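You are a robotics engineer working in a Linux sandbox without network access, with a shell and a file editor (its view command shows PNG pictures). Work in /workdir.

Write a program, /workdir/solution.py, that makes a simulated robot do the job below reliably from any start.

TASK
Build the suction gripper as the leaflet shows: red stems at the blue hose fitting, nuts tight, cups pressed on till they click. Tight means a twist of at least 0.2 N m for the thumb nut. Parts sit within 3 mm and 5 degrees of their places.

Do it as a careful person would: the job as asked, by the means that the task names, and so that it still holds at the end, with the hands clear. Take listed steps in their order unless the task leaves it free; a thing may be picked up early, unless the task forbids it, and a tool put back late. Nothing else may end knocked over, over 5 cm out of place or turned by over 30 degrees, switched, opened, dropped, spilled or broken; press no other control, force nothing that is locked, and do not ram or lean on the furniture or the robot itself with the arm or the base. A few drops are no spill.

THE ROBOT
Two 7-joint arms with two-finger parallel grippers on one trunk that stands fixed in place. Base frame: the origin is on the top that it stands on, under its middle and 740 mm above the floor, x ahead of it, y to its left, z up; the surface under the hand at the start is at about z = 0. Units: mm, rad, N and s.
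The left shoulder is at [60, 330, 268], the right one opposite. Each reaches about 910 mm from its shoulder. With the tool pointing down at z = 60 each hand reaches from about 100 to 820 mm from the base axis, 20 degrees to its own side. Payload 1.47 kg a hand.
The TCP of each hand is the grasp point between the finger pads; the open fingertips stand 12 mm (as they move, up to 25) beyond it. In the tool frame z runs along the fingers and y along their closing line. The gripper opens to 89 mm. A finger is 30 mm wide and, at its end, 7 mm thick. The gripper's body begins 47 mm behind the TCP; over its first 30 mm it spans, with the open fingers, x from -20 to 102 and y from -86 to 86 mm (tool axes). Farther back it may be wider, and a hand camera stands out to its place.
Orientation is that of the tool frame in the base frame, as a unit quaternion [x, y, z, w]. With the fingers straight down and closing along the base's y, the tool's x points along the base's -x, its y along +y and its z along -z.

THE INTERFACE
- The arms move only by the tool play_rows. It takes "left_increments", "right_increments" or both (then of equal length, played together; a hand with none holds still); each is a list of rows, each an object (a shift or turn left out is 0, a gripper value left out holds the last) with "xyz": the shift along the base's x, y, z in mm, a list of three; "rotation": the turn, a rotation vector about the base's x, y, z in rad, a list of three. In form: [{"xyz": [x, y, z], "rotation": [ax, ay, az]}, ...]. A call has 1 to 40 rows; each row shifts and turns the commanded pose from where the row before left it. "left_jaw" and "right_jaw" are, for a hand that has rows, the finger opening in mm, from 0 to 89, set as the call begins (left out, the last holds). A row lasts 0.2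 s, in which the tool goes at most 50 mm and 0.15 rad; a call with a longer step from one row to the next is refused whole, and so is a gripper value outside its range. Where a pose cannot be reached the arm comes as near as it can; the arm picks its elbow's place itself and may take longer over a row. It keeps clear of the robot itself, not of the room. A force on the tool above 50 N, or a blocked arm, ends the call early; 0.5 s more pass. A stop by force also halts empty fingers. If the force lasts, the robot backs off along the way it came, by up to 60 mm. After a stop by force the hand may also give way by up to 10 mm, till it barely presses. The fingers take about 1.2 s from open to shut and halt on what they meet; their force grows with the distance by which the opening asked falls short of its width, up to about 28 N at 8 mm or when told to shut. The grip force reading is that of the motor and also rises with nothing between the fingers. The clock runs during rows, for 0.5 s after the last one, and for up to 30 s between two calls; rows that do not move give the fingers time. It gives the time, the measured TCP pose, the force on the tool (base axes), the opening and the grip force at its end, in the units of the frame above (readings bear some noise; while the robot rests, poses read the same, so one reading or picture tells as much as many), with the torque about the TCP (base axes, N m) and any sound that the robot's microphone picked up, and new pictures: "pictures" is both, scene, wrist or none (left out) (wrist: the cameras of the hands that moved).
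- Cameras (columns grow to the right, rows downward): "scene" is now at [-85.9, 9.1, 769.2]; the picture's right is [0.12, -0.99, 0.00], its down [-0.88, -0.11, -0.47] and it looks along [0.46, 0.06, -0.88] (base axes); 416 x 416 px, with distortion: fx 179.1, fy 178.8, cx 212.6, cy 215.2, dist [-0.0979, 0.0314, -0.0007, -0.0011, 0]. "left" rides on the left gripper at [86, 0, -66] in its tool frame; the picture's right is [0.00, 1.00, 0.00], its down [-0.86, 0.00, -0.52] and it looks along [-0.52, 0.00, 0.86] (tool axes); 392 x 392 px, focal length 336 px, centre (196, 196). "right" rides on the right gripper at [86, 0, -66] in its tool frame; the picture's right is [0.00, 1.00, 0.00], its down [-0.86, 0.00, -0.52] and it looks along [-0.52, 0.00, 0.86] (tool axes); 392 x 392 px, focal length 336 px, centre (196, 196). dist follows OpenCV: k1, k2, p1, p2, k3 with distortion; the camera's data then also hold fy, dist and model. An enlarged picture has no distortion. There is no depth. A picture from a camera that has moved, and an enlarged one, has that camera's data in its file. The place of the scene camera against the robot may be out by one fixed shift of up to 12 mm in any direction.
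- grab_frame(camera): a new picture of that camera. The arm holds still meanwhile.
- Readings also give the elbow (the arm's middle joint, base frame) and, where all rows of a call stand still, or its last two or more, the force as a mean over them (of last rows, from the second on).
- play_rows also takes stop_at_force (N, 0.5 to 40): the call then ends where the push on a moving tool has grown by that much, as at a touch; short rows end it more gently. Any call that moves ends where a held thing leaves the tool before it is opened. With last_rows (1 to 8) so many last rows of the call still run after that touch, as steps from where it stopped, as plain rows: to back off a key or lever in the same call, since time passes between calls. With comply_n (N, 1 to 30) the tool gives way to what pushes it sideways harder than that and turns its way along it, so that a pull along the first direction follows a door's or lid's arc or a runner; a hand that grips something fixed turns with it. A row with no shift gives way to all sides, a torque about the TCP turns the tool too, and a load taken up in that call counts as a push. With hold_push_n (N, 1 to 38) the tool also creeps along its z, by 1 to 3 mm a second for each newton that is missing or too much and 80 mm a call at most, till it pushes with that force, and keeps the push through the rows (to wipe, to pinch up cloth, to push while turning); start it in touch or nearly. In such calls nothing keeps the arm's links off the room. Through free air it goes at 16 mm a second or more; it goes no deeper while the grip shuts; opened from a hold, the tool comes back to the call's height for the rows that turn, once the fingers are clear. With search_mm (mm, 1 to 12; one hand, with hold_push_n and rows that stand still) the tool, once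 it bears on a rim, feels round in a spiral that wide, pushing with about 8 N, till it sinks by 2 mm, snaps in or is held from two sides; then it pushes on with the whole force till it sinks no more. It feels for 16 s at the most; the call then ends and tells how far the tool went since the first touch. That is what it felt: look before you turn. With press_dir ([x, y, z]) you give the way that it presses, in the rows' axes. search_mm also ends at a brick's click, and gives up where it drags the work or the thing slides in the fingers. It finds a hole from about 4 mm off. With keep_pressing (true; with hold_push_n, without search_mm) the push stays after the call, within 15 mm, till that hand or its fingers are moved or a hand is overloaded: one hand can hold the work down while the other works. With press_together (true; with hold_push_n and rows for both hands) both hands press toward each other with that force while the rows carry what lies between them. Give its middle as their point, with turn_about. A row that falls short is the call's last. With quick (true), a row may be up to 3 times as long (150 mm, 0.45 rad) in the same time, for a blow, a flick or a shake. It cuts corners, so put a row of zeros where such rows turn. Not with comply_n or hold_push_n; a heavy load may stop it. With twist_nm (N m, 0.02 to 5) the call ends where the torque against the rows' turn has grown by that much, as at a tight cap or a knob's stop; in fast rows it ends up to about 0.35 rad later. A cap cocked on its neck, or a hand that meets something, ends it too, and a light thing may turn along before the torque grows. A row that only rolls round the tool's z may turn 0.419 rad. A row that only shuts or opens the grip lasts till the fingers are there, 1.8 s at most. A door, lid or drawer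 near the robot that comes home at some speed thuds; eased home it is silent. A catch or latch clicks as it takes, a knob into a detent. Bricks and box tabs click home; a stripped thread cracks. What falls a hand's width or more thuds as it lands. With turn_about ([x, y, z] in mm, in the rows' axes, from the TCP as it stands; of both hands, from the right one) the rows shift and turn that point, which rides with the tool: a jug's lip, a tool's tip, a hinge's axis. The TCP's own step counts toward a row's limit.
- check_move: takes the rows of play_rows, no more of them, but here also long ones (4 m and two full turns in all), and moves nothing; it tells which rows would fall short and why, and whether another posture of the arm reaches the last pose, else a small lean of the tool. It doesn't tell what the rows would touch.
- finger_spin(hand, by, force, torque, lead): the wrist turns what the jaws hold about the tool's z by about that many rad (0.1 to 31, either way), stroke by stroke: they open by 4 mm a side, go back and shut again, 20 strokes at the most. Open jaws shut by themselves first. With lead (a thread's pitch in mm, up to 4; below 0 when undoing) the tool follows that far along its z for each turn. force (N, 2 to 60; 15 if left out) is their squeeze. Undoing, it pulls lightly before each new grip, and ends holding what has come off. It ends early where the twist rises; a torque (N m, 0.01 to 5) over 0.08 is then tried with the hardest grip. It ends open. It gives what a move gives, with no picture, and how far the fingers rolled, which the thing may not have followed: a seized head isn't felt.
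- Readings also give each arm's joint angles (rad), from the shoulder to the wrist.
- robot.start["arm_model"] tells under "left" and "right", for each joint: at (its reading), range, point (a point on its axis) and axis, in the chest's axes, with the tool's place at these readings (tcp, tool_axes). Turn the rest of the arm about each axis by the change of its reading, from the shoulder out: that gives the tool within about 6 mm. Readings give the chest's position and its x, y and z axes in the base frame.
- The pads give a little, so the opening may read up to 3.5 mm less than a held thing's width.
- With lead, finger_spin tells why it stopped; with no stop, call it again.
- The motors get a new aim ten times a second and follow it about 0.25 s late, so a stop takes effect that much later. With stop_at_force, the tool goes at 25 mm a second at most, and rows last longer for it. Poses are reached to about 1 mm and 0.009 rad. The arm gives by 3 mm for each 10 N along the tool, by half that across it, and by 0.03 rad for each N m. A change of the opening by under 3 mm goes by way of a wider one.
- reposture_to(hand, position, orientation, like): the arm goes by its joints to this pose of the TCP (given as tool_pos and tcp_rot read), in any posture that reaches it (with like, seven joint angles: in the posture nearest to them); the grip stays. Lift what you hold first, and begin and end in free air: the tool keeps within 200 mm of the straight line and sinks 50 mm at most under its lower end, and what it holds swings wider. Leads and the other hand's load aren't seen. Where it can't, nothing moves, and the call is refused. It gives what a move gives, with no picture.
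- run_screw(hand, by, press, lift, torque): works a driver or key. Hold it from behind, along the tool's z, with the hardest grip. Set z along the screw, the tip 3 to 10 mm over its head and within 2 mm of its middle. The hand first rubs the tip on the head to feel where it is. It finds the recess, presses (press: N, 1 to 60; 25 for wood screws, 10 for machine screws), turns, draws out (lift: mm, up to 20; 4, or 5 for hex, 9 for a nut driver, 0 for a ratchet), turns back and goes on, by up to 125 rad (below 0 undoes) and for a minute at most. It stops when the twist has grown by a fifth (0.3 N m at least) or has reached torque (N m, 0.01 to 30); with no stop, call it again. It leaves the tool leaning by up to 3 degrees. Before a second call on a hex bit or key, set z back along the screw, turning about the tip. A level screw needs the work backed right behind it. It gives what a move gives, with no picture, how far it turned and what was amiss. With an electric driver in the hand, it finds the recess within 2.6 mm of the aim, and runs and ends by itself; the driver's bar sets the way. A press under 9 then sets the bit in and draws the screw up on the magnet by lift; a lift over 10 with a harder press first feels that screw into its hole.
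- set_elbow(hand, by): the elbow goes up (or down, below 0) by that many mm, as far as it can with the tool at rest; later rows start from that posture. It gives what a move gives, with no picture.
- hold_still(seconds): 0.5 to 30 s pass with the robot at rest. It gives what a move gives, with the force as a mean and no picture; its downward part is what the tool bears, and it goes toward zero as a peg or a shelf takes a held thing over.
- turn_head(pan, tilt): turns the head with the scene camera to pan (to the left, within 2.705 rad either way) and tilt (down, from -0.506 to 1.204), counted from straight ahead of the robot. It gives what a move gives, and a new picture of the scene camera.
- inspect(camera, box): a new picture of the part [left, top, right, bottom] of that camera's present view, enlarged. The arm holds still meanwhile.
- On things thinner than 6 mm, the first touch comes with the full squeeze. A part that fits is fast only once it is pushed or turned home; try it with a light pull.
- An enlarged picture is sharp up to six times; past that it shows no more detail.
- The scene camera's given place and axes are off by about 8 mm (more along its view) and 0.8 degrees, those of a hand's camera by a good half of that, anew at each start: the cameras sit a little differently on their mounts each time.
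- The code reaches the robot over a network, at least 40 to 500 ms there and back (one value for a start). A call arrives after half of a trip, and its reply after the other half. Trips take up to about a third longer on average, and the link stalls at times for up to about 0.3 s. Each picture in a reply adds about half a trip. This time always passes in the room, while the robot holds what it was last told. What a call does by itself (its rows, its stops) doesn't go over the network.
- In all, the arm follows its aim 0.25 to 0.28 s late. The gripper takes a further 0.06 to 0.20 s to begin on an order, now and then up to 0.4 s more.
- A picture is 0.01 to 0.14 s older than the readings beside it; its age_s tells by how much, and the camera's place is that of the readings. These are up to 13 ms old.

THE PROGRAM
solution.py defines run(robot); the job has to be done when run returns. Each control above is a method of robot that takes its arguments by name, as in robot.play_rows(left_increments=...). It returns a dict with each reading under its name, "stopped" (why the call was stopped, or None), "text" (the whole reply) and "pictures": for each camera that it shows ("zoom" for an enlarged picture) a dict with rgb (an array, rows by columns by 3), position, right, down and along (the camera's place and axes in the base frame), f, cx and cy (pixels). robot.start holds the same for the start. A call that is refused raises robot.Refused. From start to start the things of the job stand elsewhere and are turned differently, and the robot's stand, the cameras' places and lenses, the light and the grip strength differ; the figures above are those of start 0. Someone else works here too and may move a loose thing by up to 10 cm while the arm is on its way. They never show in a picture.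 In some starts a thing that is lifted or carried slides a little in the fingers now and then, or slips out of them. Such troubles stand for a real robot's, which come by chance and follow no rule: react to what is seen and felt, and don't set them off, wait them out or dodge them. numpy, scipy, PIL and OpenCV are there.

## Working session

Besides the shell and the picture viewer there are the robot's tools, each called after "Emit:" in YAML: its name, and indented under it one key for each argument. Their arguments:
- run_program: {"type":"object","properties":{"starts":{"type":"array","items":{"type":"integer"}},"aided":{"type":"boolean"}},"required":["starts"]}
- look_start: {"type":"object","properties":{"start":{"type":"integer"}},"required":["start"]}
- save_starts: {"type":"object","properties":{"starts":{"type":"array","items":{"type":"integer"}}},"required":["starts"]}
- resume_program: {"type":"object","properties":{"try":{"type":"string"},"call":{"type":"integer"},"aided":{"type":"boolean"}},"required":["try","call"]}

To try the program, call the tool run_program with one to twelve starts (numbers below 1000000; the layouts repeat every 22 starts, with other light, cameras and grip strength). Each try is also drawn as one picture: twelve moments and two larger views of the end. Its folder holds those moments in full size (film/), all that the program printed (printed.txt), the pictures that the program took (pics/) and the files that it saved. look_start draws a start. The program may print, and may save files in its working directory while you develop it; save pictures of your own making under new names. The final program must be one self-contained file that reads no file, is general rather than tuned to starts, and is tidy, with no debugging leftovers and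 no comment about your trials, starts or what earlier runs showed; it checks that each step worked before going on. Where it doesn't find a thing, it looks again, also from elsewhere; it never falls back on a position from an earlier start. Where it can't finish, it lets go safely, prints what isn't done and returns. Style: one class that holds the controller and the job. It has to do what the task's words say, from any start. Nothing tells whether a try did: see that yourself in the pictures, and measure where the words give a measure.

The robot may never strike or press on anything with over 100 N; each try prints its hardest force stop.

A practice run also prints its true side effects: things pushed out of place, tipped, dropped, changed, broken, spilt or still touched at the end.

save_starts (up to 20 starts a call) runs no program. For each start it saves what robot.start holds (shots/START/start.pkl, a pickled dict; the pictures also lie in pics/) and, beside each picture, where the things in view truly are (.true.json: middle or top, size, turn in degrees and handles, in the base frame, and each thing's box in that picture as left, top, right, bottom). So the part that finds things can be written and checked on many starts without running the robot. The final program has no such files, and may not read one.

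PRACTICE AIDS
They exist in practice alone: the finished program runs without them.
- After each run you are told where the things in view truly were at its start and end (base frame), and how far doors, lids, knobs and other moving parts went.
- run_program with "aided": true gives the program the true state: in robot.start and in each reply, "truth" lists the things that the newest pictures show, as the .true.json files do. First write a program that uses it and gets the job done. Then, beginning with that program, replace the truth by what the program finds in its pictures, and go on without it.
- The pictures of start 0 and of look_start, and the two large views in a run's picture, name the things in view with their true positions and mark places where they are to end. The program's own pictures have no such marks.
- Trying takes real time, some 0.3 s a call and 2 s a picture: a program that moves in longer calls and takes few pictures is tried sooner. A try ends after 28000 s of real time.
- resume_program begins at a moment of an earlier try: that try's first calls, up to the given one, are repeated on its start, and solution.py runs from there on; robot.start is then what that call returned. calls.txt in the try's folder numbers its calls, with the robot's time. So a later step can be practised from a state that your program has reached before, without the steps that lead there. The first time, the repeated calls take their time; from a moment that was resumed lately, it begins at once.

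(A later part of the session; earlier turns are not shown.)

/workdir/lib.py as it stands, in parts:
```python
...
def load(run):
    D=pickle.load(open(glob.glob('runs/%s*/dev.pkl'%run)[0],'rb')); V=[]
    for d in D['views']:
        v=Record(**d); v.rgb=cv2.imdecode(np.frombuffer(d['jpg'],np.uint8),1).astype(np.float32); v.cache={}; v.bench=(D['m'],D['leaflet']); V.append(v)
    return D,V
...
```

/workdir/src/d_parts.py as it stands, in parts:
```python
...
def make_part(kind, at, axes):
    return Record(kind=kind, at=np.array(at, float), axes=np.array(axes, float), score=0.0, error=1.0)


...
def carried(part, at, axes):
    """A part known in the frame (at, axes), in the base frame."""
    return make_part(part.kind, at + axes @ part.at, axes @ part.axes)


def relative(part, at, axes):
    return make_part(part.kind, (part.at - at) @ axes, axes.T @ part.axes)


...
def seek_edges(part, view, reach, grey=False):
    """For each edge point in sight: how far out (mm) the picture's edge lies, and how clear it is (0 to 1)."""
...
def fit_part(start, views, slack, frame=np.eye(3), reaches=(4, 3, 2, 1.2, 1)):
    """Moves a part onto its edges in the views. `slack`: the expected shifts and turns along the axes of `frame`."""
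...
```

```bash
cd /workdir && cat x_dev.py x_a.py x_b.py mk.py stats.py offl.py pv.py build.py; ls runs | tail -20
```

```text
# ---- development harness
import pickle, base64, zlib, time, traceback
NAME={'dust filter':'filter','long stem':'red stem','short stem':'grey stem','clamp bar':'bar','thumb nut':'nut','suction cup':'cup'}
np.set_printoptions(precision=2,suppress=True,linewidth=200)
def show(p): return 'None' if p is None else '%s %s T%.0f s%.2f'%(p.kind,p.at.round(1),np.degrees(tilt_of(p)),p.score)
class Counting:
    def __init__(s,r): s.r=r; s.n=0; s.start=r.start; s.Refused=r.Refused
    def __getattr__(s,k):
        def f(**a):
            s.n+=1
            r=getattr(s.r,k)(**a)
            if k=='check_move' and 'fall short' in r['text']: s.log('  check:',r['text'][r['text'].find('('):][:150])
            return r
        return f
KEYS='aim mount pairs held scene_shift manifold leaflet board loose fitted cluttered failed_grips taken_from seats strays balks'.split()
class Dev(Builder):
    def __init__(s,robot):
        super().__init__(Counting(robot)); s.views=[]; s.joints=[]; s.truth={}; s.states={}; s.depth=0; s.out=open('log.txt','w'); s.t0=time.time(); s.robot.log=s.log
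    def log(s,*a):
        print('%4d %6.1f '%(s.robot.n,s.readings['t'])+' '*s.depth,*a,file=s.out,flush=True)
    def call(s,control,**a):
        if time.time()-s.t0>s.cap: s.cap+=300; raise RuntimeError('wall clock')
        r=super().call(control,**a)
        for o in r.get('truth') or []:
            if o['name'] in NAME: s.last_truth=r['truth']
        if control not in('grab_frame','inspect'):
            s.joints.append((s.robot.n,control,*[(r[h+'_tool_pos'],r[h+'_elbow'],r[h+'_joint angles'],r[h+'_tcp_rot']) for h in SHOULDER],r['t']))
            h='left' if 'left_increments' in a or a.get('hand')=='left' else 'right'
            opt={k:v for k,v in a.items() if 'increments' not in k and k not in('press_dir','turn_about')}
            if r.get('stopped') or 'hold_push_n' in a or control=='finger_spin' or 'twist_nm' in a or 'heard' in r['text'].lower():
                extra=[l.split('; the commanded')[0] for l in r['text'].splitlines() if not l.startswith(('t:','left_','right_','chest','head','left joints','right joints'))]
                s.log('  >',control,opt,'|',' '.join(extra).replace('the force on the tool changed by as much as was asked','force')[:420],'| F',r[h+'_wrist_force'],'M',r[h+'_moment'],'w',r[h+'_grip_width'],'z',r[h+'_tool_pos'][2])
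        return r
    def keep(s,v):
        d={k:x for k,x in vars(v).items() if k not in('rgb','cache')}
        d.update(jpg=cv2.imencode('.png',v.rgb.astype(np.uint8))[1].tobytes(),n=s.robot.n,truth=s.readings.get('truth'),held=pickle.loads(pickle.dumps(s.held)),why=s.why[-1] if s.why else '')
        s.views.append(d); return v
    why=[]; cap=4200
    def look(s,*a,**k): return s.keep(super().look(*a,**k))
    def look_from_head(s,*a,**k): return s.keep(super().look_from_head(*a,**k))
    def true(s,p):
        T=[o for o in getattr(s,'last_truth',[]) if NAME.get(o['name'])==p.kind]
        if not T: return ''
        o=min(T,key=lambda o:np.linalg.norm(p.at-o['centre'])); return 'true-err %s T%d'%((p.at-o['centre']).round(1),o['tilt'])
    def state(s):
        d={k:getattr(s,k) for k in KEYS}; d['head']=Record(**{**vars(s.head),'rgb':np.empty((416,416,0)),'cache':{}}); d['n']=s.robot.n
        d['readings']={k:v for k,v in s.readings.items() if k not in('pictures','truth','arm_model','text')}
        return pickle.dumps(d)
    def restore(s,blob):
        d=pickle.loads(zlib.decompress(base64.b64decode(blob))); s.robot.n=d.pop('n'); r=d.pop('readings'); vars(s).update(d); s.readings={**r,**s.readings}
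        s.fixed=fixed_points(s.manifold,s.leaflet); s.seats=seats_on(s.manifold); s.fitted={n:s.seats[n] for n in s.fitted}
def traced(name,before=None,after=None,state=False):
    base=getattr(Builder,name)
    def f(s,*a,**k):
        if state: s.states[(name,s.robot.n)]=s.state()
        if before: s.log(name,before(s,*a,**k))
        s.depth+=1; s.why.append(name)
        try: r=base(s,*a,**k)
        except InterruptedError:
            if name=='install': s.log('SLIPPED',show(s.strays[-1]))
            raise
        finally: s.depth-=1; s.why.pop()
        if after: s.log(name,'->',after(s,r,*a,**k))
        return r
    setattr(Dev,name,f)
traced('calibrate',None,lambda s,r,h:(h,s.manifold))
traced('survey',None,lambda s,r:'leaflet %s board %s\n'%(s.leaflet,s.board and (s.board.at,round(np.degrees(heading(s.board.axes[:,0]))),round(s.board.score,2)))+'\n'.join('        '+show(p) for p in s.loose))
traced('install',lambda s,n:'%d %s real %.0f'%(n,show(s.seats[n]),time.time()-s.t0),lambda s,r,n:r,True)
traced('tighten',None,lambda s,r,h,seat:'%s M %s z %.1f'%(r,s.readings[h+'_moment'],s.measured(h)[0][2]),True)
traced('review',lambda s:'',None,True)
traced('track_down',lambda s,p:show(p),lambda s,r,p:'; '.join(show(q)+' '+s.true(q) for q in s.loose if q.kind==p.kind),True)
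traced('search',lambda s,k,near,most=None:(k,near,most),lambda s,r,k,near,most=None:[show(p) for p in s.loose if p.kind==k])
traced('examine',None,lambda s,r,p,h,yaw=None:'%s %s %s %s'%(r,h,show(p),s.true(p)))
traced('take',None,lambda s,r,p,g:'%s direct %s %s pose %s jaw %.0f cost %.1f w %.1f'%(r,g.direct,g.hand,g.pose,g.jaw,g.cost,s.width(g.hand)))
traced('check_held',None,lambda s,r,h,fresh=0:'at %s axis %s %s'%(s.held[h].at,s.held[h].axes[:,2].round(3),s.true(carried(s.held[h],*s.measured(h)))))
traced('set_down',lambda s,h:h,lambda s,r,h:show(s.loose[-1])+' pitch %.2f'%s.pose(h)[4])
traced('bring',None,lambda s,r,h,seat:'%s %s'%(r,s.held[h] and (carried(s.held[h],*s.measured(h)).at-seat.at)))
traced('put_in',None,lambda s,r,h,seat,feel:'%s %s'%(r,s.held[h] and (carried(s.held[h],*s.measured(h)).at-seat.at)),True)
traced('confirm',None,lambda s,r,h,n:'%d %s %s'%(n,r,s.true(s.seats[n])))
_travel=Builder.travel
def travel(s,h,goal,*a,**k):
    r=_travel(s,h,goal,*a,**k)
    if not r: s.log('travel failed',h,goal,'strain %.2f'%strain(h,goal))
    return r
Dev.travel=travel
def harness(robot,body,blob=None):
    b=Dev(robot)
    try:
        if blob: b.restore(blob)
        body(b)
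    except Exception:
        b.log(traceback.format_exc()); print(traceback.format_exc()[-500:])
    b.states[('end',b.robot.n)]=b.state()
    print('fitted',len(b.fitted),'real',round(time.time()-b.t0))
    pickle.dump(dict(views=b.views,joints=b.joints,states=b.states,m=b.manifold,leaflet=b.leaflet),open('dev.pkl','wb'))
def run(robot):
    harness(robot,lambda b:b.run())
def run(robot):
    def body(b):
        b.build=b.fill_seats
        b.run()
    harness(robot,body,BLOB)
# usage: mk.py run call body.py  -> solution.py that resumes from a saved state
import sys,glob,pickle,zlib,base64,subprocess
exec(open('lib.py').read())
D=pickle.load(open(glob.glob('runs/%s*/dev.pkl'%sys.argv[1])[0],'rb'))
if len(sys.argv)<3: print(list(D['states'])); sys.exit()
st=[v for k,v in D['states'].items() if k[1]==int(sys.argv[2])][0]
open('x_blob.py','w').write('BLOB=%r\n'%base64.b64encode(zlib.compress(st)).decode())
subprocess.run([sys.executable,'build.py','x_dev.py','x_blob.py',sys.argv[3]])
import sys,glob,re,numpy as np
for f in sorted(glob.glob('runs/%s*/log.txt'%sys.argv[1]),key=lambda f:int(re.search(r'start(\d+)',f)[1])):
    L=open(f).read().splitlines(); prev=None; kind=''; out=[]
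    for i,l in enumerate(L):
        m=re.search(r'install (\d+) (\D+) \[',l)
        if m: kind=m[1]
        if 'examine ->' in l: prev=None
        m=re.search(r'check_held -> at \[(.*?)\] axis \[(.*?)\]',l)
        if m:
            a=np.array((m[1]+' '+m[2]).split(),float)
            if prev is not None and (np.linalg.norm(a[:3]-prev[:3])>1.5 or abs(a[3]-prev[3])>.04): out.append('slide@%s #%s %s'%(l.split()[0],kind,(a-prev)[[0,2,3]].round(1)))
            prev=a
        for k in ('install -> False','SLIPPED','take -> False','examine -> False','put_in -> False','bring -> False','tighten -> False','Traceback','thud','crack','passed its limit','search (','search_mm','fell short','blocked'):
            if k in l: out.append('%s@%s #%s'%(k.replace(' -> False','!'),l.split()[0],kind))
        if re.search(r'confirm -> \d+ False',l): out.append('confirm!@%s #%s'%(l.split()[0],kind))
    print(f.split('/')[1],L[-1].split()[:2] if L else '',open(f.replace('log','printed')).read().strip()[-200:].replace('\n',' | '),'\n    ','; '.join(out[:30]))
from lib import *
class Fake:
    Refused=KeyError
    def __init__(s,r): s.start=r
def builder(run,key=None):
    D=pickle.load(open(glob.glob('runs/%s/dev.pkl'%run)[0],'rb'))
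    ks=[k for k in D['states'] if key is None or k[1]==key]
    d=pickle.loads(D['states'][ks[-1]]); r=d.pop('readings'); d.pop('n')
    b=Builder(Fake(r)); vars(b).update(d); b.fixed=fixed_points(b.manifold,b.leaflet); b.seats=seats_on(b.manifold)
    return b
from lib import *
D,V=load(sys.argv[1]); sel=sys.argv[2].split(',')
def ok(v): return any((s.isdigit() and v.n==int(s)) or s==v.why or ('-' in s and int(s.split('-')[0])<=v.n<=int(s.split('-')[1])) for s in sel)
vs=[v for v in V if ok(v)][:16]
cols=int(sys.argv[3]) if len(sys.argv)>3 else 4
grid([label(draw(v,heldof(v)),'%d %s'%(v.n,v.why)) for v in vs],cols=cols,size=int(sys.argv[4]) if len(sys.argv)>4 else 392)
print([(v.n,v.why) for v in vs])
import sys,glob
parts=sys.argv[1:]
src=''.join(open(f).read() for f in sorted(glob.glob('src/[a-y]_*.py')))
for p in parts: src+=open(p).read()
open('solution.py','w').write(src)
compile(src,'solution.py','exec')
print(len(src.splitlines()),'lines')
015_start6
015_start7
015_start8
015_start9
016_start3
016_start5
016_start7
016_start9
017_start5
018_start5
019_start12
019_start16
019_start3
019_start5
020_start16
021_start16
022_start12
022_start16
022_start3
022_start5
```

```bash
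cd /workdir && python stats.py 022 && grep -n "set_down" -A14 runs/022_start3/log.txt | tail -60 | cut -c1-220; cat lib.py; ls runs/022_start5 runs/022_start5/film
```

```text
022_start3 ['470', '682.7'] Stopped: there is no place to set a part down. | Not fitted: grey stem, bar, bar, nut, nut, nut, nut, cup, cup, cup, cup. | fitted 7 real 900 
     examine!@83 #0; search_mm@167 #1; take!@186 #2; search (@186 #2; search_mm@213 #2; search (@217 #3
022_start5 ['1110', '2258.8'] All parts of the suction gripper are fitted. | fitted 18 real 2181 
     search_mm@163 #0; search_mm@224 #2; examine!@234 #3; search (@234 #3; SLIPPED@819 #12; search (@832 #12; search_mm@872 #12
022_start12 ['958', '1552.0'] All parts of the suction gripper are fitted. | fitted 18 real 1765 
     SLIPPED@188 #3; search (@198 #3; put_in!@493 #9; search_mm@503 #9; examine!@829 #15; slide@877 #16 [0.  9.1 0. ]
022_start16 ['1016', '1783.3'] All parts of the suction gripper are fitted. | fitted 18 real 1911 
     take!@93 #0; bring!@116 #0; install!@128 #0; put_in!@459 #8; search_mm@641 #11; search_mm@787 #13; examine!@844 #14; examine!@851 #14
26:  98  140.5   set_down left
27- 107  148.5    check_held -> at [-9.74 -0.06 23.13] axis [-0.24  0.01 -0.97] true-err [-0.2 -0.7  0.2] T1
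28: 112  156.6   set_down -> filter [361.7  48.3   9.4] T0 s0.00 pitch -0.25
29- 118  165.4   examine -> True left filter [313.1 338.8   9. ] T0 s0.92 true-err [ 0.1 -0.2  0. ] T0
30- 127  176.4    check_held -> at [-1.52 -0.04 25.54] axis [-0. -0. -1.] true-err [-0.3 -0.3 -0.3] T0
31- 127  176.4   take -> True direct True left pose [313.13 338.84  34.22   4.45   0.  ] jaw 27 cost 2.1 w 11.5
32- 131  181.3    check_held -> at [-1.53 -0.1  25.52] axis [-0. -0. -1.] true-err [-0.3  0.3 -0.2] T0
33- 134  185.4   bring -> True [-0.09  0.    9.09]
34- 135  187.0      > play_rows {'stop_at_force': 4} | stopped in row 5 (left hand): force | F [1.2, 0.7, -0.9] M [0.02, -0.02, -0.01] w 11.5 z 80.1
35- 136  188.9      > play_rows {'stop_at_force': 6} | stopped in row 5 (left hand): force | F [-0.4, -0.2, 0.8] M [0.02, 0.01, -0.01] w 11.5 z 75.6
36- 137  190.4      > play_rows {'hold_push_n': 6} |  | F [-1.6, 1.8, 6.4] M [0.03, 0.05, 0.03] w 11.5 z 75.5
37- 137  190.4   put_in -> True [ 0.09 -0.25 -0.01]
38- 141  194.4   confirm -> 0 True true-err [-0.4 -0.4  0. ] T0
39- 141  194.4  install -> True
40- 141  194.4  install 1 filter [323.9 137.1  50. ] T0 s0.00 real 247
41- 148  204.4   examine -> True left filter [380.4 453.8   9. ] T0 s0.91 true-err [-0.6 -0.2  0. ] T0
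42- 157  216.3    check_held -> at [-0.91 -0.07 24.59] axis [ 0. -0. -1.] true-err [-0.5 -0.5  0.4] T0
--
123: 376  542.2   set_down right
124- 395  566.2      > play_rows {'stop_at_force': 2} | stopped in row 7 (right hand): force | F [-1.0, 0.2, 0.0] M [-0.03, -0.03, -0.02] w 12.9 z 43.1
125: 398  570.0   set_down -> grey stem [ 142.5 -163.4   24.4] T0 s0.00 pitch -0.45
126- 404  577.1   examine -> True right grey stem [ 143.3 -163.5   24.5] T0 s0.86 true-err [ 0.3 -0.5 -0.5] T0
127- 413  591.3    check_held -> at [ 1.4   0.19 20.88] axis [-0.44 -0.   -0.9 ] true-err [-0.2 -1.  -0.4] T0
128- 413  591.3   take -> True direct False right pose [ 147.04 -157.02   43.53    4.19   -0.45] jaw 28 cost 5.2 w 12.5
129: 413  591.3   set_down right
130- 430  611.8      > play_rows {'stop_at_force': 2} | stopped in row 7 (right hand): force | F [0.0, -0.1, 3.3] M [0.0, 0.01, -0.02] w 12.5 z 43.9
131: 433  615.8   set_down -> grey stem [ 142.3 -164.1   24.5] T0 s0.00 pitch -0.45
132- 440  623.9   examine -> True right grey stem [ 143.  -163.9   24.5] T0 s0.86 true-err [ 1.  -0.9 -0.5] T0
133- 449  637.7    check_held -> at [ 0.32  0.21 20.65] axis [-0.44  0.   -0.9 ] true-err [-0.6 -1.2 -0.6] T0
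134- 449  637.7   take -> True direct False right pose [ 146.78 -157.41   43.53    4.19   -0.45] jaw 28 cost 6.7 w 12.6
135: 449  637.7   set_down right
136- 460  660.1    travel failed right [ 156.36 -141.07   91.05    4.19   -0.45] strain 0.00
137: 460  660.1  set_down right
138- 460  660.1   travel failed right [281.84 290.12 156.53   2.88   0.  ] strain 0.53
139- 460  660.1   travel failed right [315.19 256.38 135.22   2.62  -0.3 ] strain 0.12
140- 460  660.1   travel failed right [281.31 222.5  135.22   2.09  -0.3 ] strain 0.09
141- 460  660.1   travel failed right [269.3  268.39 156.53   2.36   0.  ] strain 0.64
142- 460  660.1   travel failed right [293.07 244.62 212.17   2.36   0.  ] strain 0.23
143- 460  660.1   travel failed right [281.84 315.21 156.53   3.4    0.  ] strain 0.85
144- 460  660.1   travel failed right [357.24 232.11 178.43   2.62  -0.3 ] strain 0.28
145- 460  660.1   travel failed right [334.81 202.88 178.43   2.36  -0.3 ] strain 0.00
146: 470  682.7  set_down -> grey stem [ 142.9 -165.    24.6] T0 s0.00 pitch -0.45
import glob,pickle,json,time,sys
from PIL import Image
exec(compile(''.join(open(f).read() for f in sorted(glob.glob('src/[a-y]_*.py'))),'solution.py','exec'))
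np.set_printoptions(precision=2,suppress=True,linewidth=200)
def toview(l):
    v=Record(**l); v.rgb=l['rgb'].astype(np.float32); v.cache={}; return v
def grid(ims,out='v/a.png',cols=4,size=392):
    rows=(len(ims)+cols-1)//cols
    im=Image.new('RGB',(cols*size,rows*size))
    for i,a in enumerate(ims): im.paste(Image.fromarray(np.clip(a,0,255).astype(np.uint8)).resize((size,size),Image.LANCZOS),((i%cols)*size,(i//cols)*size))
    im.save(out)
def draw(view,parts,scale=1):
    im=cv2.resize(np.clip(view.rgb,0,255).astype(np.uint8),None,fx=scale,fy=scale,interpolation=cv2.INTER_CUBIC)
    for p in parts:
        for u,v in (project(view,edges_of(p,view,1.0)[0])+.5)*scale-.5: cv2.circle(im,(int(round(u)),int(round(v))),0 if scale<2 else 1,(0,255,0),-1)
        u,v=project(view,p.at)*scale; cv2.putText(im,'%s %.2f'%(p.kind[:3],p.score),(int(u)+10,int(v)-12),0,.4*max(1,scale*.6),(255,0,255))
    return im
def show(p): return '%s %s tilt %.1f az %.0f sc %.2f'%(p.kind,p.at.round(1),np.degrees(np.arccos(np.clip(p.axes[2,2],-1,1))),np.degrees(heading(p.axes[:,0 if p.kind=='bar' else 2])),p.score)
def load(run):
    D=pickle.load(open(glob.glob('runs/%s*/dev.pkl'%run)[0],'rb')); V=[]
    for d in D['views']:
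        v=Record(**d); v.rgb=cv2.imdecode(np.frombuffer(d['jpg'],np.uint8),1).astype(np.float32); v.cache={}; v.bench=(D['m'],D['leaflet']); V.append(v)
    return D,V
def label(im,t):
    im=np.ascontiguousarray(np.clip(im,0,255).astype(np.uint8)); cv2.putText(im,t,(4,14),0,.45,(255,255,0),1); return im
def heldof(v):
    return [carried(p,*v.tool) for p in v.held.values() if p] if hasattr(v,'tool') else []
runs/022_start5:
calls.txt
dev.pkl
film
film.png
log.txt
pics
printed.txt
solution.py

runs/022_start5/film:
00_0s.png
01_45s.png
02_120s.png
03_188s.png
04_300s.png
05_590s.png
06_727s.png
07_998s.png
08_1229s.png
09_1519s.png
10_2072s.png
11_2272s.png
```

```bash
cd /workdir && cat src/d_parts.py
```

```text
# ---------------------------------------------------------------------------- the parts' shapes
# A part is a record of its kind, the place of its middle and its axes (z runs from its foot to its top).
def make_part(kind, at, axes):
    return Record(kind=kind, at=np.array(at, float), axes=np.array(axes, float), score=0.0, error=1.0)


def height_of(kind):
    return KINDS[kind].profile[-1][0]


def radius_of(kind):
    return max(r for _, r in KINDS[kind].profile)


def tilt_of(part):
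    """The angle from upright; filters and bars are alike at both ends."""
    up = part.axes[2, 2]
    return np.arccos(np.clip(abs(up) if part.kind in ("filter", "bar") else up, -1, 1))


def carried(part, at, axes):
    """A part known in the frame (at, axes), in the base frame."""
    return make_part(part.kind, at + axes @ part.at, axes @ part.axes)


def relative(part, at, axes):
    return make_part(part.kind, (part.at - at) @ axes, axes.T @ part.axes)


def hang(kind, axes):
    """How far the part's lowest point is below its middle."""
    if KINDS[kind].half:
        return np.abs(axes[2]) @ [*KINDS[kind].half, SLAB_Z / 2]
    z, r = np.array(KINDS[kind].profile, float).T
    return np.max(r * np.hypot(*axes[2, :2]) - (z - z[-1] / 2) * axes[2, 2])


@lru_cache(None)
def surface(kind):
    """Points on a part, about its middle."""
    if KINDS[kind].half:
        slab = block_points((0, 0, 0), *KINDS[kind].half, (-SLAB_Z / 2, 0, SLAB_Z / 2), 5)
        pegs = [tube_points((x, y, SLAB_Z / 2), (x, y, SLAB_Z / 2 + 7), 4, 4)
                for x in (-84, -28, 28, 84) for y in (-32, 32) if kind == "board"]
        return np.vstack([slab] + pegs)
    z, r = np.array(KINDS[kind].profile, float).T
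    corners = [(a, b) for a, b, c, d in zip(z, r, np.r_[0, r[:-1]], np.r_[r[1:], 0]) if b >= max(c, d)]
    rings = corners + [(a, np.interp(a, z, r)) for a in np.arange(0, z[-1], 5)] + [(0, r[0] / 2), (z[-1], r[-1] / 2)]
    return np.array([b * level(t) + UP * (a - z[-1] / 2) for a, b in rings
                     for t in np.linspace(0, 2 * np.pi, max(8, int(1.6 * b)), endpoint=False)])


def part_points(part):
    return part.at + surface(part.kind) @ part.axes.T


def circle(radius, z, spacing):
    """Points of a level circle, their tangents and their outward directions."""
    angles = np.linspace(0, 2 * np.pi, max(10, int(2 * np.pi * radius / spacing)), endpoint=False)
    out = np.c_[np.cos(angles), np.sin(angles), 0 * angles]
    return radius * out + UP * z, np.cross(UP, out), out


def slab_edges(kind, eye, spacing):
    half, lines = KINDS[kind].half, []
    for k in (0, 1):
        for side in (1, -1):
            out, along = side * np.eye(3)[k], np.eye(3)[1 - k]
            steps = np.arange(1 - half[1 - k], half[1 - k], spacing * (1, 3)[k])
            for z in (SLAB_Z / 2, -SLAB_Z / 2)[:1 + int(eye @ out > half[k] + 0.15 * eye[2])]:
                points = out * half[k] + UP * z + np.outer(steps, along)
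                lines.append((points, along + 0 * points, out + 0 * points))
    for x, r in KINDS[kind].holes:
        for depth in (0.0, CHAMFER):
            points, tangents, out = circle(r + CHAMFER - depth, SLAB_Z / 2 - depth, spacing * 1.5)
            lines.append((points + [x, 0, 0], tangents, out))
    return [np.vstack(column) for column in zip(*lines)]


def turned_edges(kind, eye, spacing, grey):
    """Outline of a turned part as seen from `eye`; with `grey`, also the edges within the outline."""
    z, r = np.array(KINDS[kind].profile, float).T
    z = z - z[-1] / 2
    normals = unit(np.vstack([[0, -1], np.c_[np.diff(z), -np.diff(r)], [0, 1]]))
    lines = []
    for i in range(len(z)):
        before, after = normals[i], normals[i + 1]
        if before[0] * after[1] - before[1] * after[0] > 0:
            points, tangents, out = circle(r[i], z[i], spacing)
            lines.append((points, tangents, out * (before + after)[0] + UP * (before + after)[1]))
        if i + 1 < len(z) and z[i + 1] - z[i] > 1.2:
            cosine = (r[i] - after[1] * (eye[2] - z[i]) / after[0]) / max(np.hypot(*eye[:2]), 1e-6)
            for side in (1, -1) if abs(cosine) < 1 else ():
                out = level(heading(eye) + side * np.arccos(cosine))
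                a, b = r[i] * out + UP * z[i], r[i + 1] * out + UP * z[i + 1]
                count = int(np.linalg.norm(np.cross(b - a, unit(eye))) / spacing) + 1
                points = a + np.outer((np.arange(count) + 0.5) / count, b - a)
                lines.append((points, unit(b - a) + 0 * points, out * after[0] + UP * after[1] + 0 * points))
    if KINDS[kind].hue is None:
        lines += [circle(1.5, z[-1], spacing / 2)]
    points, tangents, out = [np.vstack(column) for column in zip(*lines)]
    steps = np.geomspace(0.4, 2.2 * max(z[-1], r.max()), 22)
    q = points[:, None] + unit(eye - points)[:, None] * (steps if grey else np.r_[steps, -steps])[:, None]
    hidden = (np.hypot(q[..., 0], q[..., 1]) < np.interp(q[..., 2], z, r) - 0.08) & (np.abs(q[..., 2]) < z[-1] - 0.05)
    shown = ~hidden.any(1)
    return points[shown], tangents[shown], out[shown]


def edges_of(part, view, spacing=1.5, grey=False):
    """Points on the part's visible edges, with the outward normals across the line of sight."""
    eye = (view.at - part.at) @ part.axes
    if KINDS[part.kind].half:
        points, tangents, out = slab_edges(part.kind, eye, spacing)
    else:
        points, tangents, out = turned_edges(part.kind, eye, spacing, grey or KINDS[part.kind].hue is None)
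    normals = unit(np.cross(points - eye, tangents))
    normals *= np.where((normals * out).sum(1) < 0, -1, 1)[:, None]
    return part.at + points @ part.axes.T, normals @ part.axes.T


def behind_box(eye, points, low, high):
    d = points - eye
    d[np.abs(d) < 1e-9] = 1e-9
    a, b = (low - eye) / d, (high - eye) / d
    enter, leave = np.minimum(a, b).max(1), np.maximum(a, b).min(1)
    return (enter < leave) & (enter < 1) & (leave > 0)


def out_of_sight(eye, points, manifold, leaflet):
    """Whether the points lie in or behind the manifold or the leaflet."""
    hidden = np.zeros(len(points), bool)
    slope = np.arctan2(LEAFLET_DEPTH, LEAFLET_Z)
    plate = ((-110, -50, 27), (110, 50, PLATE_Z)), ((-62, -62, 0), (62, 62, 27)), ((110, -9, 29), (144, 9, 47))
    for pose, lean, boxes in ((manifold, 0, plate), (leaflet, slope, [((0, -LEAFLET_HALF, -40), (90, LEAFLET_HALF, 285))])):
        axes, at = tool_axes(pose[2], lean) @ TOOL_DOWN, np.r_[pose[:2], 0]
        for box in np.array(boxes):
            hidden |= behind_box((eye - at) @ axes, (points - at) @ axes, *box)
    return hidden


def masked(view, points):
    """Whether the fingers, the manifold or the leaflet hide the points from a hand's camera."""
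    if not hasattr(view, "tool"):
        return np.zeros(len(points), bool)
    at, axes = view.tool
    eye, local = (view.at - at) @ axes, (points - at) @ axes
    local[:, 1] = np.abs(local[:, 1])
    fingers = hand_boxes(view.width - 0.8, view.width + 1.0)[:2]
    hidden = out_of_sight(view.at, points + UP, *view.bench)
    return hidden | np.any([behind_box(eye * [1, 0, 1], local, *box) for box in fingers], 0)


# ---------------------------------------------------------------------------- seeing the parts
def colour_of(view):
    """Hue (0 red, pi/2 yellow, -pi/2 blue), saturation and chroma of each pixel, with the colour cast taken out."""
    if "colour" not in view.cache:
        rgb = cv2.GaussianBlur(view.rgb, (0, 0), 0.6)
        pixels = rgb[::4, ::4].reshape(-1, 3) + 1
        plain = pixels[(np.ptp(pixels, axis=1) < 0.25 * pixels.max(1)) & (pixels.max(1) > 35)]
        if len(plain) > 100:
            rgb = rgb / np.median(plain / plain.mean(1, keepdims=True), 0)
        u, v = rgb[..., 0] - rgb[..., 1], rgb[..., :2].mean(2) - rgb[..., 2]
        chroma = np.hypot(u, v)
        view.cache["colour"] = np.arctan2(v, u), chroma / (rgb.mean(2) + 10), chroma
    return view.cache["colour"]


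def likeness(view, kind):
    """The image in which the kind's edges are sought: 1 on its colour and 0 elsewhere, or brightness if it is grey."""
    if KINDS[kind].hue is None:
        return log_grey(view)
    if kind not in view.cache:
        hue, saturation, chroma = colour_of(view)
        gate = np.clip((0.55 - np.abs(wrap(hue - KINDS[kind].hue))) / 0.25, 0, 1)
        strongest, vivid = [cv2.dilate(image * gate, np.ones((5, 5))) for image in (chroma, saturation)]
        mask = np.clip(chroma * gate / (strongest + 1), 0, 0.85) / 0.85 * np.clip((vivid - 0.15) / 0.2, 0, 1)
        view.cache[kind] = mask.astype(np.float32)
    return view.cache[kind]


def filling(part, view):
    """The share of the part's face that has its colour in the picture."""
    points = part.at + surface(part.kind) * (0.6, 0.6, 0.9) @ part.axes.T
    pixels = project(view, points)
    pixels = pixels[in_picture(view, pixels) & ~masked(view, points)]
    if not len(pixels):
        return 0.0
    hue, saturation, _ = [image[tuple(np.round(pixels).astype(int).T[::-1])] for image in colour_of(view)]
    if KINDS[part.kind].hue is None:
        return np.mean(saturation < 0.25)
    return np.mean((saturation > 0.2) * np.clip((0.26 - np.abs(wrap(hue - KINDS[part.kind].hue))) / 0.12, 0, 1))


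def seek_edges(part, view, reach, grey=False):
    """For each edge point in sight: how far out (mm) the picture's edge lies, and how clear it is (0 to 1)."""
    grey = grey or KINDS[part.kind].hue is None
    points, normals = edges_of(part, view, grey=grey)
    pixels = project(view, points)
    shown = in_picture(view, pixels, 2) & ~masked(view, points)
    if shown.sum() < 8:
        return None
    points, normals, pixels = points[shown], normals[shown], pixels[shown]
    outward = project(view, points + normals) - pixels
    scale = np.median(np.linalg.norm(outward, axis=1))
    step = max(0.5 / scale, reach / 20)
    offsets = np.arange(-1, 1.001, 1 / (np.ceil(reach / step) + 4)) * (np.ceil(reach / step) + 4) * step
    places = pixels[:, None] + offsets[:, None] * outward[:, None]
    aside = outward[:, None, ::-1] * [1, -1] * max(0.4, 0.8 / scale)
    image = log_grey(view) if grey else likeness(view, part.kind)
    lines = np.mean([sample(image, places + k * aside) for k in (-1, 0, 1)], 0)
    slope = -ndimage.gaussian_filter1d(lines, 1.5, axis=1, order=1, mode="nearest") / (step * scale)
    slope = np.abs(slope) if grey else slope
    clear = np.clip(slope * max(1.0, 2 * step * scale) / (0.025 if grey else 0.1), 0, None)
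    peak = (slope[:, 1:-1] >= slope[:, :-2]) & (slope[:, 1:-1] > slope[:, 2:])
    k = 1 + np.argmax(peak * np.minimum(clear, 1 + 0.1 * clear)[:, 1:-1] * np.exp(-(offsets[1:-1] / reach) ** 2), 1)
    rows = np.arange(len(k))
    a, b, c = slope[rows, k - 1], slope[rows, k], slope[rows, k + 1]
    offset = offsets[k] + step * np.clip(0.5 * (c - a) / np.maximum(2 * b - a - c, 1e-9), -0.5, 0.5)
    clear = np.clip(1.4 * clear[rows, k] - 0.4, 0, 1) * peak[rows, k - 1]
    return Record(points=points, normals=normals, offset=offset, pixel=1 / scale, share=shown.mean(), clear=clear,
                  borne=clear * np.exp(-0.5 * (offset / (0.45 + 0.45 / scale)) ** 2))


def agreement(part, views):
    """The share of the part's edges that the pictures bear out, if its colour is right too."""
    scores = []
    for view in views:
        edges = seek_edges(part, view, 1.5)
        if edges is None:
            scores.append(0.0)
            continue
        score = edges.borne.mean()
        if part.kind == "bar":
            inner = np.abs((edges.points - part.at) @ part.axes[:, 1]) < radius_of("bar") - 0.5
            score = np.sqrt(edges.borne[inner].mean() * edges.borne[~inner].mean()) if 0 < inner.mean() < 1 else 0.0
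        scores.append(score * min(1.0, edges.share / 0.5) * min(1.0, filling(part, view) / 0.75))
    return float(np.mean(scores))


def fit_part(start, views, slack, frame=np.eye(3), reaches=(4, 3, 2, 1.2, 1)):
    """Moves a part onto its edges in the views. `slack`: the expected shifts and turns along the axes of `frame`."""
    part = make_part(start.kind, start.at, start.axes)
    stiffness = np.diag(1 / np.asarray(slack, float) ** 2)
    for reach in reaches:
        found = [e for e in (seek_edges(part, view, reach) for view in views) if e is not None]
        if not found:
            return part
        jacobian = np.vstack([np.c_[e.normals @ frame, np.cross(e.points - part.at, e.normals) @ frame] for e in found])
        offset, clear, spread = np.concatenate(
            [[e.offset, e.clear, 0 * e.offset + 0.25 * reach + 0.2 * e.pixel] for e in found], 1)
        moved = np.r_[(part.at - start.at) @ frame, rotvec(part.axes @ start.axes.T) @ frame]
        change = np.zeros(6)
        for _ in range(5):
            weight = 0.15 * clear / (spread ** 2 + (offset - jacobian @ change) ** 2 * 2)
            change = np.linalg.solve(jacobian.T * weight @ jacobian + stiffness,
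                                     jacobian.T @ (weight * offset) - stiffness @ moved)
        part.at, part.axes = part.at + frame @ change[:3], turn(frame @ change[3:]) @ part.axes
    part.score = agreement(part, views)
    return part


RESTING = (30, 30, 0.02, 0.002, 0.002, 1)


def resting_axes(kind, lying=True):
    tilts = KINDS[kind].tilts[:None if lying else 1]
    return [turn(UP * yaw) @ turn([0, tilt, 0]) for tilt in tilts
            for yaw in np.arange(0, np.pi if kind == "filter" else 2 * np.pi, np.pi / 8 if np.sin(tilt) > 0.1 else 7)]


def slope_maps(view, kind, shrink):
    """Edge directions for matching: signed for a colour, doubled in angle for grey."""
    if (kind, shrink) not in view.cache:
        image = likeness(view, kind)
        size = len(image) // shrink
        image = cv2.resize(image[:size * shrink, :size * shrink], (size, size), interpolation=cv2.INTER_AREA)
        slope = (cv2.Sobel(image, cv2.CV_32F, 1, 0) + 1j * cv2.Sobel(image, cv2.CV_32F, 0, 1)) / 8
        length = np.abs(slope) + 1e-9
        field = (slope / length) ** 2 * length / (length + 0.025) if KINDS[kind].hue is None else -slope / (length + 0.08)
        view.cache[kind, shrink] = np.pad(ndimage.gaussian_filter(field, 0.6).astype(np.complex64), 200)
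    return view.cache[kind, shrink]


def match(view, kind, pixel, reach, floor, lying=True):
    """For each way to rest on `floor`, the best place within `reach` pixels of `pixel`; the best first."""
    distance = np.linalg.norm(on_plane(view, pixel, floor + 10) - view.at)
    shrink = max(1, int(0.9 * view.f / distance))
    field, n = slope_maps(view, kind, shrink), int(np.clip(reach / shrink, 1, 60))
    found = []
    for axes in resting_axes(kind, lying):
        z = floor + hang(kind, axes)
        points, normals = edges_of(make_part(kind, on_plane(view, pixel, z), axes), view, 2.0)
        pixels = project(view, points)
        outward = unit(project(view, points + normals) - pixels) @ [1, -1j]
        spots = np.clip(np.round((pixels + 0.5) / shrink - 0.5).astype(int) + 200, n, len(field) - n - 1)
        total = np.zeros((2 * n + 1, 2 * n + 1), np.complex64)
        for (u, v), way in zip(spots, outward ** (2 if KINDS[kind].hue is None else 1)):
            total += field[v - n:v + n + 1, u - n:u + n + 1] * np.complex64(way)
        v, u = np.unravel_index(np.argmax(total.real), total.shape)
        part = make_part(kind, on_plane(view, pixel + shrink * np.array([u - n, v - n]), z), axes)
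        part.score = total.real[v, u] / len(spots)
        found.append(part)
    return sorted(found, key=lambda part: -part.score)


def candidates(view, kind):
    """(pixel, reach) of the places in a picture where a turned part of this kind may be."""
    if KINDS[kind].hue is None:
        busy = np.abs(slope_maps(view, kind, 1))[200:-200, 200:-200] > 0.5
        return [(np.array([u + 20.0, v + 20.0]), 20) for u in range(0, len(busy), 40) for v in range(0, len(busy), 40)
                if busy[max(v - 8, 0):v + 48, max(u - 8, 0):u + 48].sum() > 25]
    count, labels, stats, middles = cv2.connectedComponentsWithStats((likeness(view, kind) > 0.5).astype(np.uint8))
    found = []
    for k in range(1, count):
        scale = view.f / np.linalg.norm(on_plane(view, middles[k], 10) - view.at)
        area = stats[k, cv2.CC_STAT_AREA] / (scale ** 2 * np.pi * radius_of(kind) ** 2)
        if 0.3 < area < 7:
            rows, columns = np.nonzero(labels == k)
            ends = np.c_[columns, rows][[columns.argmin(), columns.argmax(), rows.argmin(), rows.argmax()]]
            inward = ends + unit(middles[k] - ends) * scale * radius_of(kind)
            found += [(p, 9 * scale) for p in ([middles[k]] if area < 1.7 else [middles[k], *inward])]
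    return found


def find_bars(view, middle, half):
    def rate(flat):
        down, across = np.gradient(flat.astype(np.float32))
        length = np.hypot(down, across) + 1e-9
        strength = length / (length + 0.03)
        lines = strength * (down ** 2 - across ** 2) / length ** 2
        sides = [np.maximum(box_mean(lines, 2, 104, 0, 0, y), 0) for y in (12, -12)]
        holes = np.mean([box_mean(strength, 2, r, r, x) for x, r in KINDS["bar"].holes], 0)
        plain = np.mean([box_mean(strength, 2, 16, 6, x) for x in (-66, 0, 66)], 0)
        return np.sqrt(sides[0] * sides[1]) * np.maximum(holes - plain, 0)

    bars = []
    for rating, pose in scan(view, [log_grey(view)], middle, half, SLAB_Z, 2.0, np.arange(0, np.pi, 0.035), rate)[:40]:
        at = np.r_[pose[:2], SLAB_Z / 2]
        if rating > 0.05 and all(np.linalg.norm(at - other.at) > 22 for other in bars):
            bars.append(fit_part(make_part("bar", at, turn(UP * pose[2])), [view], RESTING))
    return bars
```

```bash
cd /workdir && sed -n '/install 8 /,/install 9 /p' runs/022_start16/log.txt | cut -c1-200; sed -n '/install 9 /,/install 10 /p' runs/022_start12/log.txt | cut -c1-200; grep -h -A12 "install [89] " runs/022_start5/log.txt | grep check_held; python pv.py 022_start16 450,453,465 3 520
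```

```text
 394  585.2  install 8 bar [221.9 140.   67. ] T0 s0.00 real 713
 401  598.4   examine -> True left bar [380.6 439.    4.5] T0 s0.75 true-err [-0.4 -0.  -0.5] T0
 407  611.9   examine -> True left cup [354.8 446.   13. ] T0 s0.97 true-err [-1.2 -0.   0. ] T0
 416  627.2    check_held -> at [ 9.11 -0.11 22.84] axis [ 0.   -0.01 -1.  ] true-err [-0.6 -0.4 -0.7] T1
 416  627.2   take -> True direct False left pose [345.77 445.96  35.74   3.14   0.  ] jaw 49 cost 3.8 w 32.4
 416  627.2   set_down left
 425  639.4    check_held -> at [ 9.13 -0.28 22.92] axis [ 0.   -0.01 -1.  ] true-err [-0.1  0.7 -0.1] T1
 430  647.9   set_down -> cup [372.9 109.8  13.8] T0 s0.00 pitch 0.00
 441  665.5   examine -> True right bar [ 461.6 -172.2    4.4] T0 s0.72 true-err [ 0.6 -0.2 -0.6] T0
 450  680.1    check_held -> at [-2.74 -0.05 24.81] axis [ 0.03 -0.   -1.  ] true-err [-1.9 -0.9 -1.8] T0
 450  680.1   take -> True direct True right pose [ 461.59 -172.22   26.47    3.71    0.  ] jaw 41 cost 0.9 w 26.2
 453  687.4    check_held -> at [-2.75 -0.01 24.75] axis [ 0.02 -0.   -1.  ] true-err [ 0.4 -2.5 -3.3] T2
 456  692.2   bring -> True [ 0.17 -0.63 54.78]
 457  698.0      > play_rows {'stop_at_force': 4} | stopped in row 25 (right hand): force | F [-0.2, -0.2, -1.2] M [0.0, -0.02, 0.0] w 26.2 z 112.3
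 458  699.7      > play_rows {'stop_at_force': 6} | stopped in row 4 (right hand): force | F [0.6, -2.7, 0.0] M [-0.24, 0.01, 0.05] w 26.2 z 109.8
 459  701.2      > play_rows {'stop_at_force': 6} | stopped in row 4 (right hand): force | F [0.0, -2.4, 1.1] M [-0.26, 0.0, -0.03] w 26.2 z 109.9
 459  701.2   put_in -> False [-0.12 -1.35 18.12]
 463  706.8    check_held -> at [-2.74  0.03 24.57] axis [ 0.03 -0.   -1.  ] true-err [-0.3 -2.7 -2.3] T2
 466  711.3   bring -> True [ 0.17 -0.2  54.86]
 467  717.4      > play_rows {'stop_at_force': 4} | stopped in row 26 (right hand): force | F [-0.2, -1.0, -0.1] M [-0.19, 0.01, -0.03] w 26.2 z 111.4
 468  720.3      > play_rows {'stop_at_force': 6} | stopped in row 11 (right hand): force | F [-0.2, -3.4, -1.5] M [-0.08, 0.02, -0.05] w 26.2 z 96.0
 470  723.7      > play_rows {'hold_push_n': 6} |  | F [-1.7, -6.8, 5.7] M [-0.31, 0.05, -0.08] w 26.2 z 89.8
 470  723.7   put_in -> True [ 0.16 -1.41 -1.83]
 474  728.2   confirm -> 8 True true-err [-0.1 -1.   0. ] T0
 474  728.2  install -> True
 474  728.2  install 9 bar [281.9 140.3  67. ] T0 s0.00 real 887
 462  676.5  install 9 bar [332.   89.9  67. ] T0 s0.00 real 855
 473  690.7   examine -> True right bar [ 362.3 -386.8    4.5] T0 s0.80 true-err [-0.7  0.2 -0.5] T0
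 482  703.5    check_held -> at [-2.35 -0.01 24.04] axis [ 0.03 -0.   -1.  ] true-err [-3.2 -0.2 -2.7] T0
 482  703.5   take -> True direct True right pose [ 362.26 -386.84   26.47    3.15    0.  ] jaw 41 cost 0.9 w 26.0
 488  712.1    check_held -> at [-1.89  0.07 24.53] axis [ 0.03 -0.   -1.  ] true-err [ 0.1 -2.4 -1.9] T1
 491  716.3   bring -> True [ 0.26 -0.34 54.32]
 492  719.3      > play_rows {'stop_at_force': 4} | stopped in row 12 (right hand): force | F [-0.5, -0.8, 0.1] M [0.05, -0.02, 0.04] w 26.0 z 133.3
 493  720.9      > play_rows {'stop_at_force': 6} | stopped in row 5 (right hand): force | F [0.1, -0.3, -0.9] M [0.02, 0.0, -0.02] w 26.0 z 132.4
 493  720.9   put_in -> False [-0.07  0.64 40.82]
 497  724.5    check_held -> at [-1.71  0.08 24.68] axis [ 0.02 -0.   -1.  ] true-err [ 0.8 -2.2 -1.2] T1
 500  728.5   bring -> True [-0.09 -0.37 54.99]
 501  734.5      > play_rows {'stop_at_force': 4} | stopped in row 27 (right hand): force | F [-0.4, -0.1, -0.9] M [-0.02, -0.02, -0.01] w 26.0 z 109.8
 502  735.6      > play_rows {'stop_at_force': 6} | stopped in row 2 (right hand): force | F [0.0, -0.2, -2.1] M [-0.02, -0.05, 0.02] w 26.0 z 109.9
 503  739.1      > play_rows {'hold_push_n': 8, 'search_mm': 3} | the right tool went since the first touch: [0.0, -0.9, -17.7] stopped in row 4 (right hand): it sank and bears again, or is held from 
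 503  739.1   put_in -> True [ 0.58 -2.27 -1.59]
 507  743.3   confirm -> 9 True true-err [-1.   0.9  0. ] T0
 507  743.3  install -> True
 507  743.3  review 
 516  754.4   confirm -> 8 True true-err [-0.   0.9  0. ] T0
 517  754.4   confirm -> 9 True true-err [-1.   0.9  0. ] T0
 517  754.4  install 10 nut [272.  183.9  81. ] T0 s0.00 real 953
 519  990.0    check_held -> at [ 8.51  0.15 22.97] axis [-0.25 -0.01 -0.97] true-err [-0.1  0.2 -0.5] T0
 528 1005.2    check_held -> at [ 8.42  0.27 22.99] axis [-0.25 -0.01 -0.97] true-err [-0.2 -0.1 -0.1] T0
 549 1050.2    check_held -> at [ 8.23  0.15 21.85] axis [ 0.    0.01 -1.  ] true-err [-0.3  0.1 -0.5] T0
 554 1059.6    check_held -> at [ 8.2  0.2 21.9] axis [ 0.01  0.01 -1.  ] true-err [ 0.   1.2 -0.7] T0
 582 1117.7    check_held -> at [-0.03  0.09 22.14] axis [ 0. -0. -1.] true-err [ 0.4  0.8 -0.8] T0
 587 1128.6    check_held -> at [-0.09  0.16 22.1 ] axis [ 0.01 -0.   -1.  ] true-err [ 0.6 -0.8 -0.3] T0
[(450, 'check_held'), (453, 'check_held')]
```

View /workdir/v/a.png

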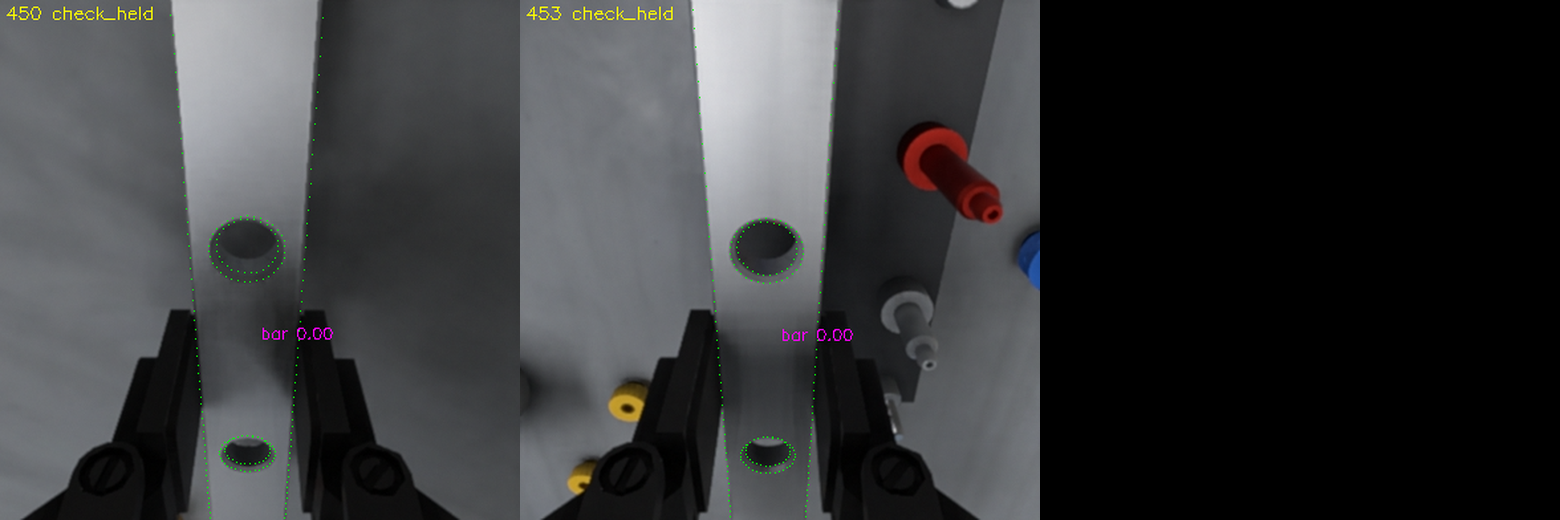

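```bash
cd /workdir && cat > t_bar.py <<'E'
from lib import *
for run in ['022_start16','022_start12','022_start5','015_start6','015_start7','015_start8','015_start9']:
    try: D,V=load(run)
    except Exception as e: print(run,e); continue
    for v in V:
        if v.why!='check_held': continue
        H=[p for p in v.held.values() if p and p.kind=='bar']
        if not H: continue
        h=H[0]
        nom=make_part('bar',[0,0,22.0],np.diag(np.sign(np.diag(h.axes))))
        p=carried(nom,*v.tool)
        p=fit_part(p,[v],(0.3,0.3,0.01,0.003,0.003,0.01),p.axes,(1.5,1.2,1))
        e=seek_edges(p,v,1.5)
        loc=(e.points-p.at)@p.axes*np.sign(nom.axes[0,0])
        ok=e.clear>.5
        side=np.abs(loc[:,1])>12.5
        r=np.hypot(np.abs(loc[:,0])-36,loc[:,1])
        out=[]
        for a,b in((60,110),(20,60),(-20,20),(-60,-20)):
            m=side&ok&(loc[:,0]>a)&(loc[:,0]<=b); out.append(np.median(e.offset[m]) if m.any() else np.nan)
        for s in(1,-1):
          for rr in(8.5,7):
            m=ok&(np.abs(r-rr)<.1)&(loc[:,0]*s>0); out.append(np.median(e.offset[m]) if m.any() else np.nan)
        print(run,v.n,h.at,relative(p,*v.tool).at,'%.2f'%p.score,np.array(out),'f %.1f'%v.f)
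E
python t_bar.py
```

```text
022_start16 450 [-0.46  0.   22.9 ] [-0.11 -0.07 22.  ] 0.71 [-0.65 -0.5   0.82 -0.62 -0.26  0.29 -0.33 -0.04] f 336.4
022_start16 453 [-2.74 -0.05 24.81] [-0.14  0.03 22.  ] 0.80 [-0.61 -0.14  0.29 -0.32 -0.26  0.02 -0.29 -0.04] f 336.4
022_start16 463 [-2.75 -0.01 24.75] [-0.25 -0.01 22.  ] 0.80 [-0.74 -0.14  0.29 -0.19 -0.3   0.05 -0.09 -0.09] f 336.4
022_start16 532 [-0.1   0.   22.04] [-0.2 -0.2 22. ] 0.78 [-0.31 -0.11  0.58 -0.06 -0.11  0.21 -0.51 -0.13] f 336.4
022_start16 537 [-0.36 -0.1  21.85] [-0.21 -0.21 22.  ] 0.85 [-0.05 -0.02  0.67  0.06 -0.11  0.16 -0.27  0.09] f 336.4
022_start12 449 [ 0.73  0.   22.37] [ 0.3  -0.13 22.  ] 0.84 [-0.06 -0.06  0.36  0.01 -0.22  0.06 -0.24  0.09] f 336.4
022_start12 452 [ 0.76 -0.11 22.27] [ 0.28 -0.18 22.  ] 0.81 [-0.53 -0.23  0.19 -0.05 -0.35  0.08 -0.31 -0.01] f 336.4
022_start12 482 [-0.6   0.   22.14] [-0.14  0.09 22.  ] 0.70 [-0.65 -0.53 -0.14 -0.57 -0.22  0.15 -0.21  0.08] f 336.4
022_start12 488 [-2.35 -0.01 24.04] [ 0.28  0.12 22.  ] 0.69 [-0.69 -0.47 -0.4  -0.28 -0.4  -0.02 -0.67 -0.4 ] f 336.4
022_start12 497 [-1.89  0.07 24.53] [ 0.29  0.13 22.  ] 0.72 [-0.68 -0.47 -0.42 -0.26 -0.39 -0.02 -0.63 -0.4 ] f 336.4
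022_start5 549 [ 8.39  0.   21.97] [-0.04  0.1  22.  ] 0.38 [-0.2  -0.1   0.18 -0.21 -1.19 -0.47 -0.31 -1.2 ] f 336.4
022_start5 554 [ 8.23  0.15 21.85] [-0.08  0.16 22.  ] 0.44 [-0.23 -0.04  0.5  -0.27 -1.11  0.47 -0.45 -0.74] f 336.4
022_start5 582 [ 0.11  0.   22.36] [-0.02  0.1  22.  ] 0.83 [-0.06 -0.    0.05 -0.12 -0.18  0.3  -0.23 -0.04] f 336.4
022_start5 587 [-0.03  0.09 22.14] [-0.03  0.16 22.  ] 0.86 [-0.45 -0.01  0.22 -0.11 -0.33  0.06 -0.24 -0.01] f 336.4
015_start6 330 [-5.12  0.   23.1 ] [ 0.08  0.07 22.  ] 0.57 [-0.76 -0.22 -0.14 -0.03 -0.38 -0.15 -0.28 -0.26] f 336.4
015_start6 333 [-5.5   0.11 22.77] [ 0.08  0.03 22.  ] 0.49 [-0.68 -0.11  0.23 -0.19 -0.6  -0.22  0.08 -0.18] f 336.4
015_start6 360 [ 0.31  0.   23.36] [ 0.07 -0.27 22.  ] 0.87 [-0.05  0.01  0.38  0.07 -0.08  0.26 -0.13  0.15] f 336.4
015_start6 363 [ 0.33 -0.25 21.82] [ 0.03 -0.27 22.  ] 0.86 [-0.22 -0.04  0.07 -0.13 -0.29  0.16 -0.18  0.24] f 336.4
015_start8 414 [ 0.13  0.   21.62] [-0.3   0.28 22.  ] 0.84 [-0.32 -0.15  0.07  0.05 -0.17  0.18 -0.12 -0.02] f 336.4
015_start8 417 [-0.16  0.21 21.53] [-0.33  0.23 22.  ] 0.87 [-0.24 -0.11  0.23 -0.15 -0.16  0.12 -0.03  0.09] f 336.4
015_start8 539 [ 0.02  0.   22.29] [-0.13  0.29 22.  ] 0.77 [-0.27  0.07  0.4   0.07 -0.09  0.33 -0.64  0.04] f 336.4
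015_start8 542 [-0.26  0.25 21.97] [-0.15  0.28 22.  ] 0.84 [ 0.02  0.04  0.41  0.04 -0.13  0.24 -0.52  0.05] f 336.4
```

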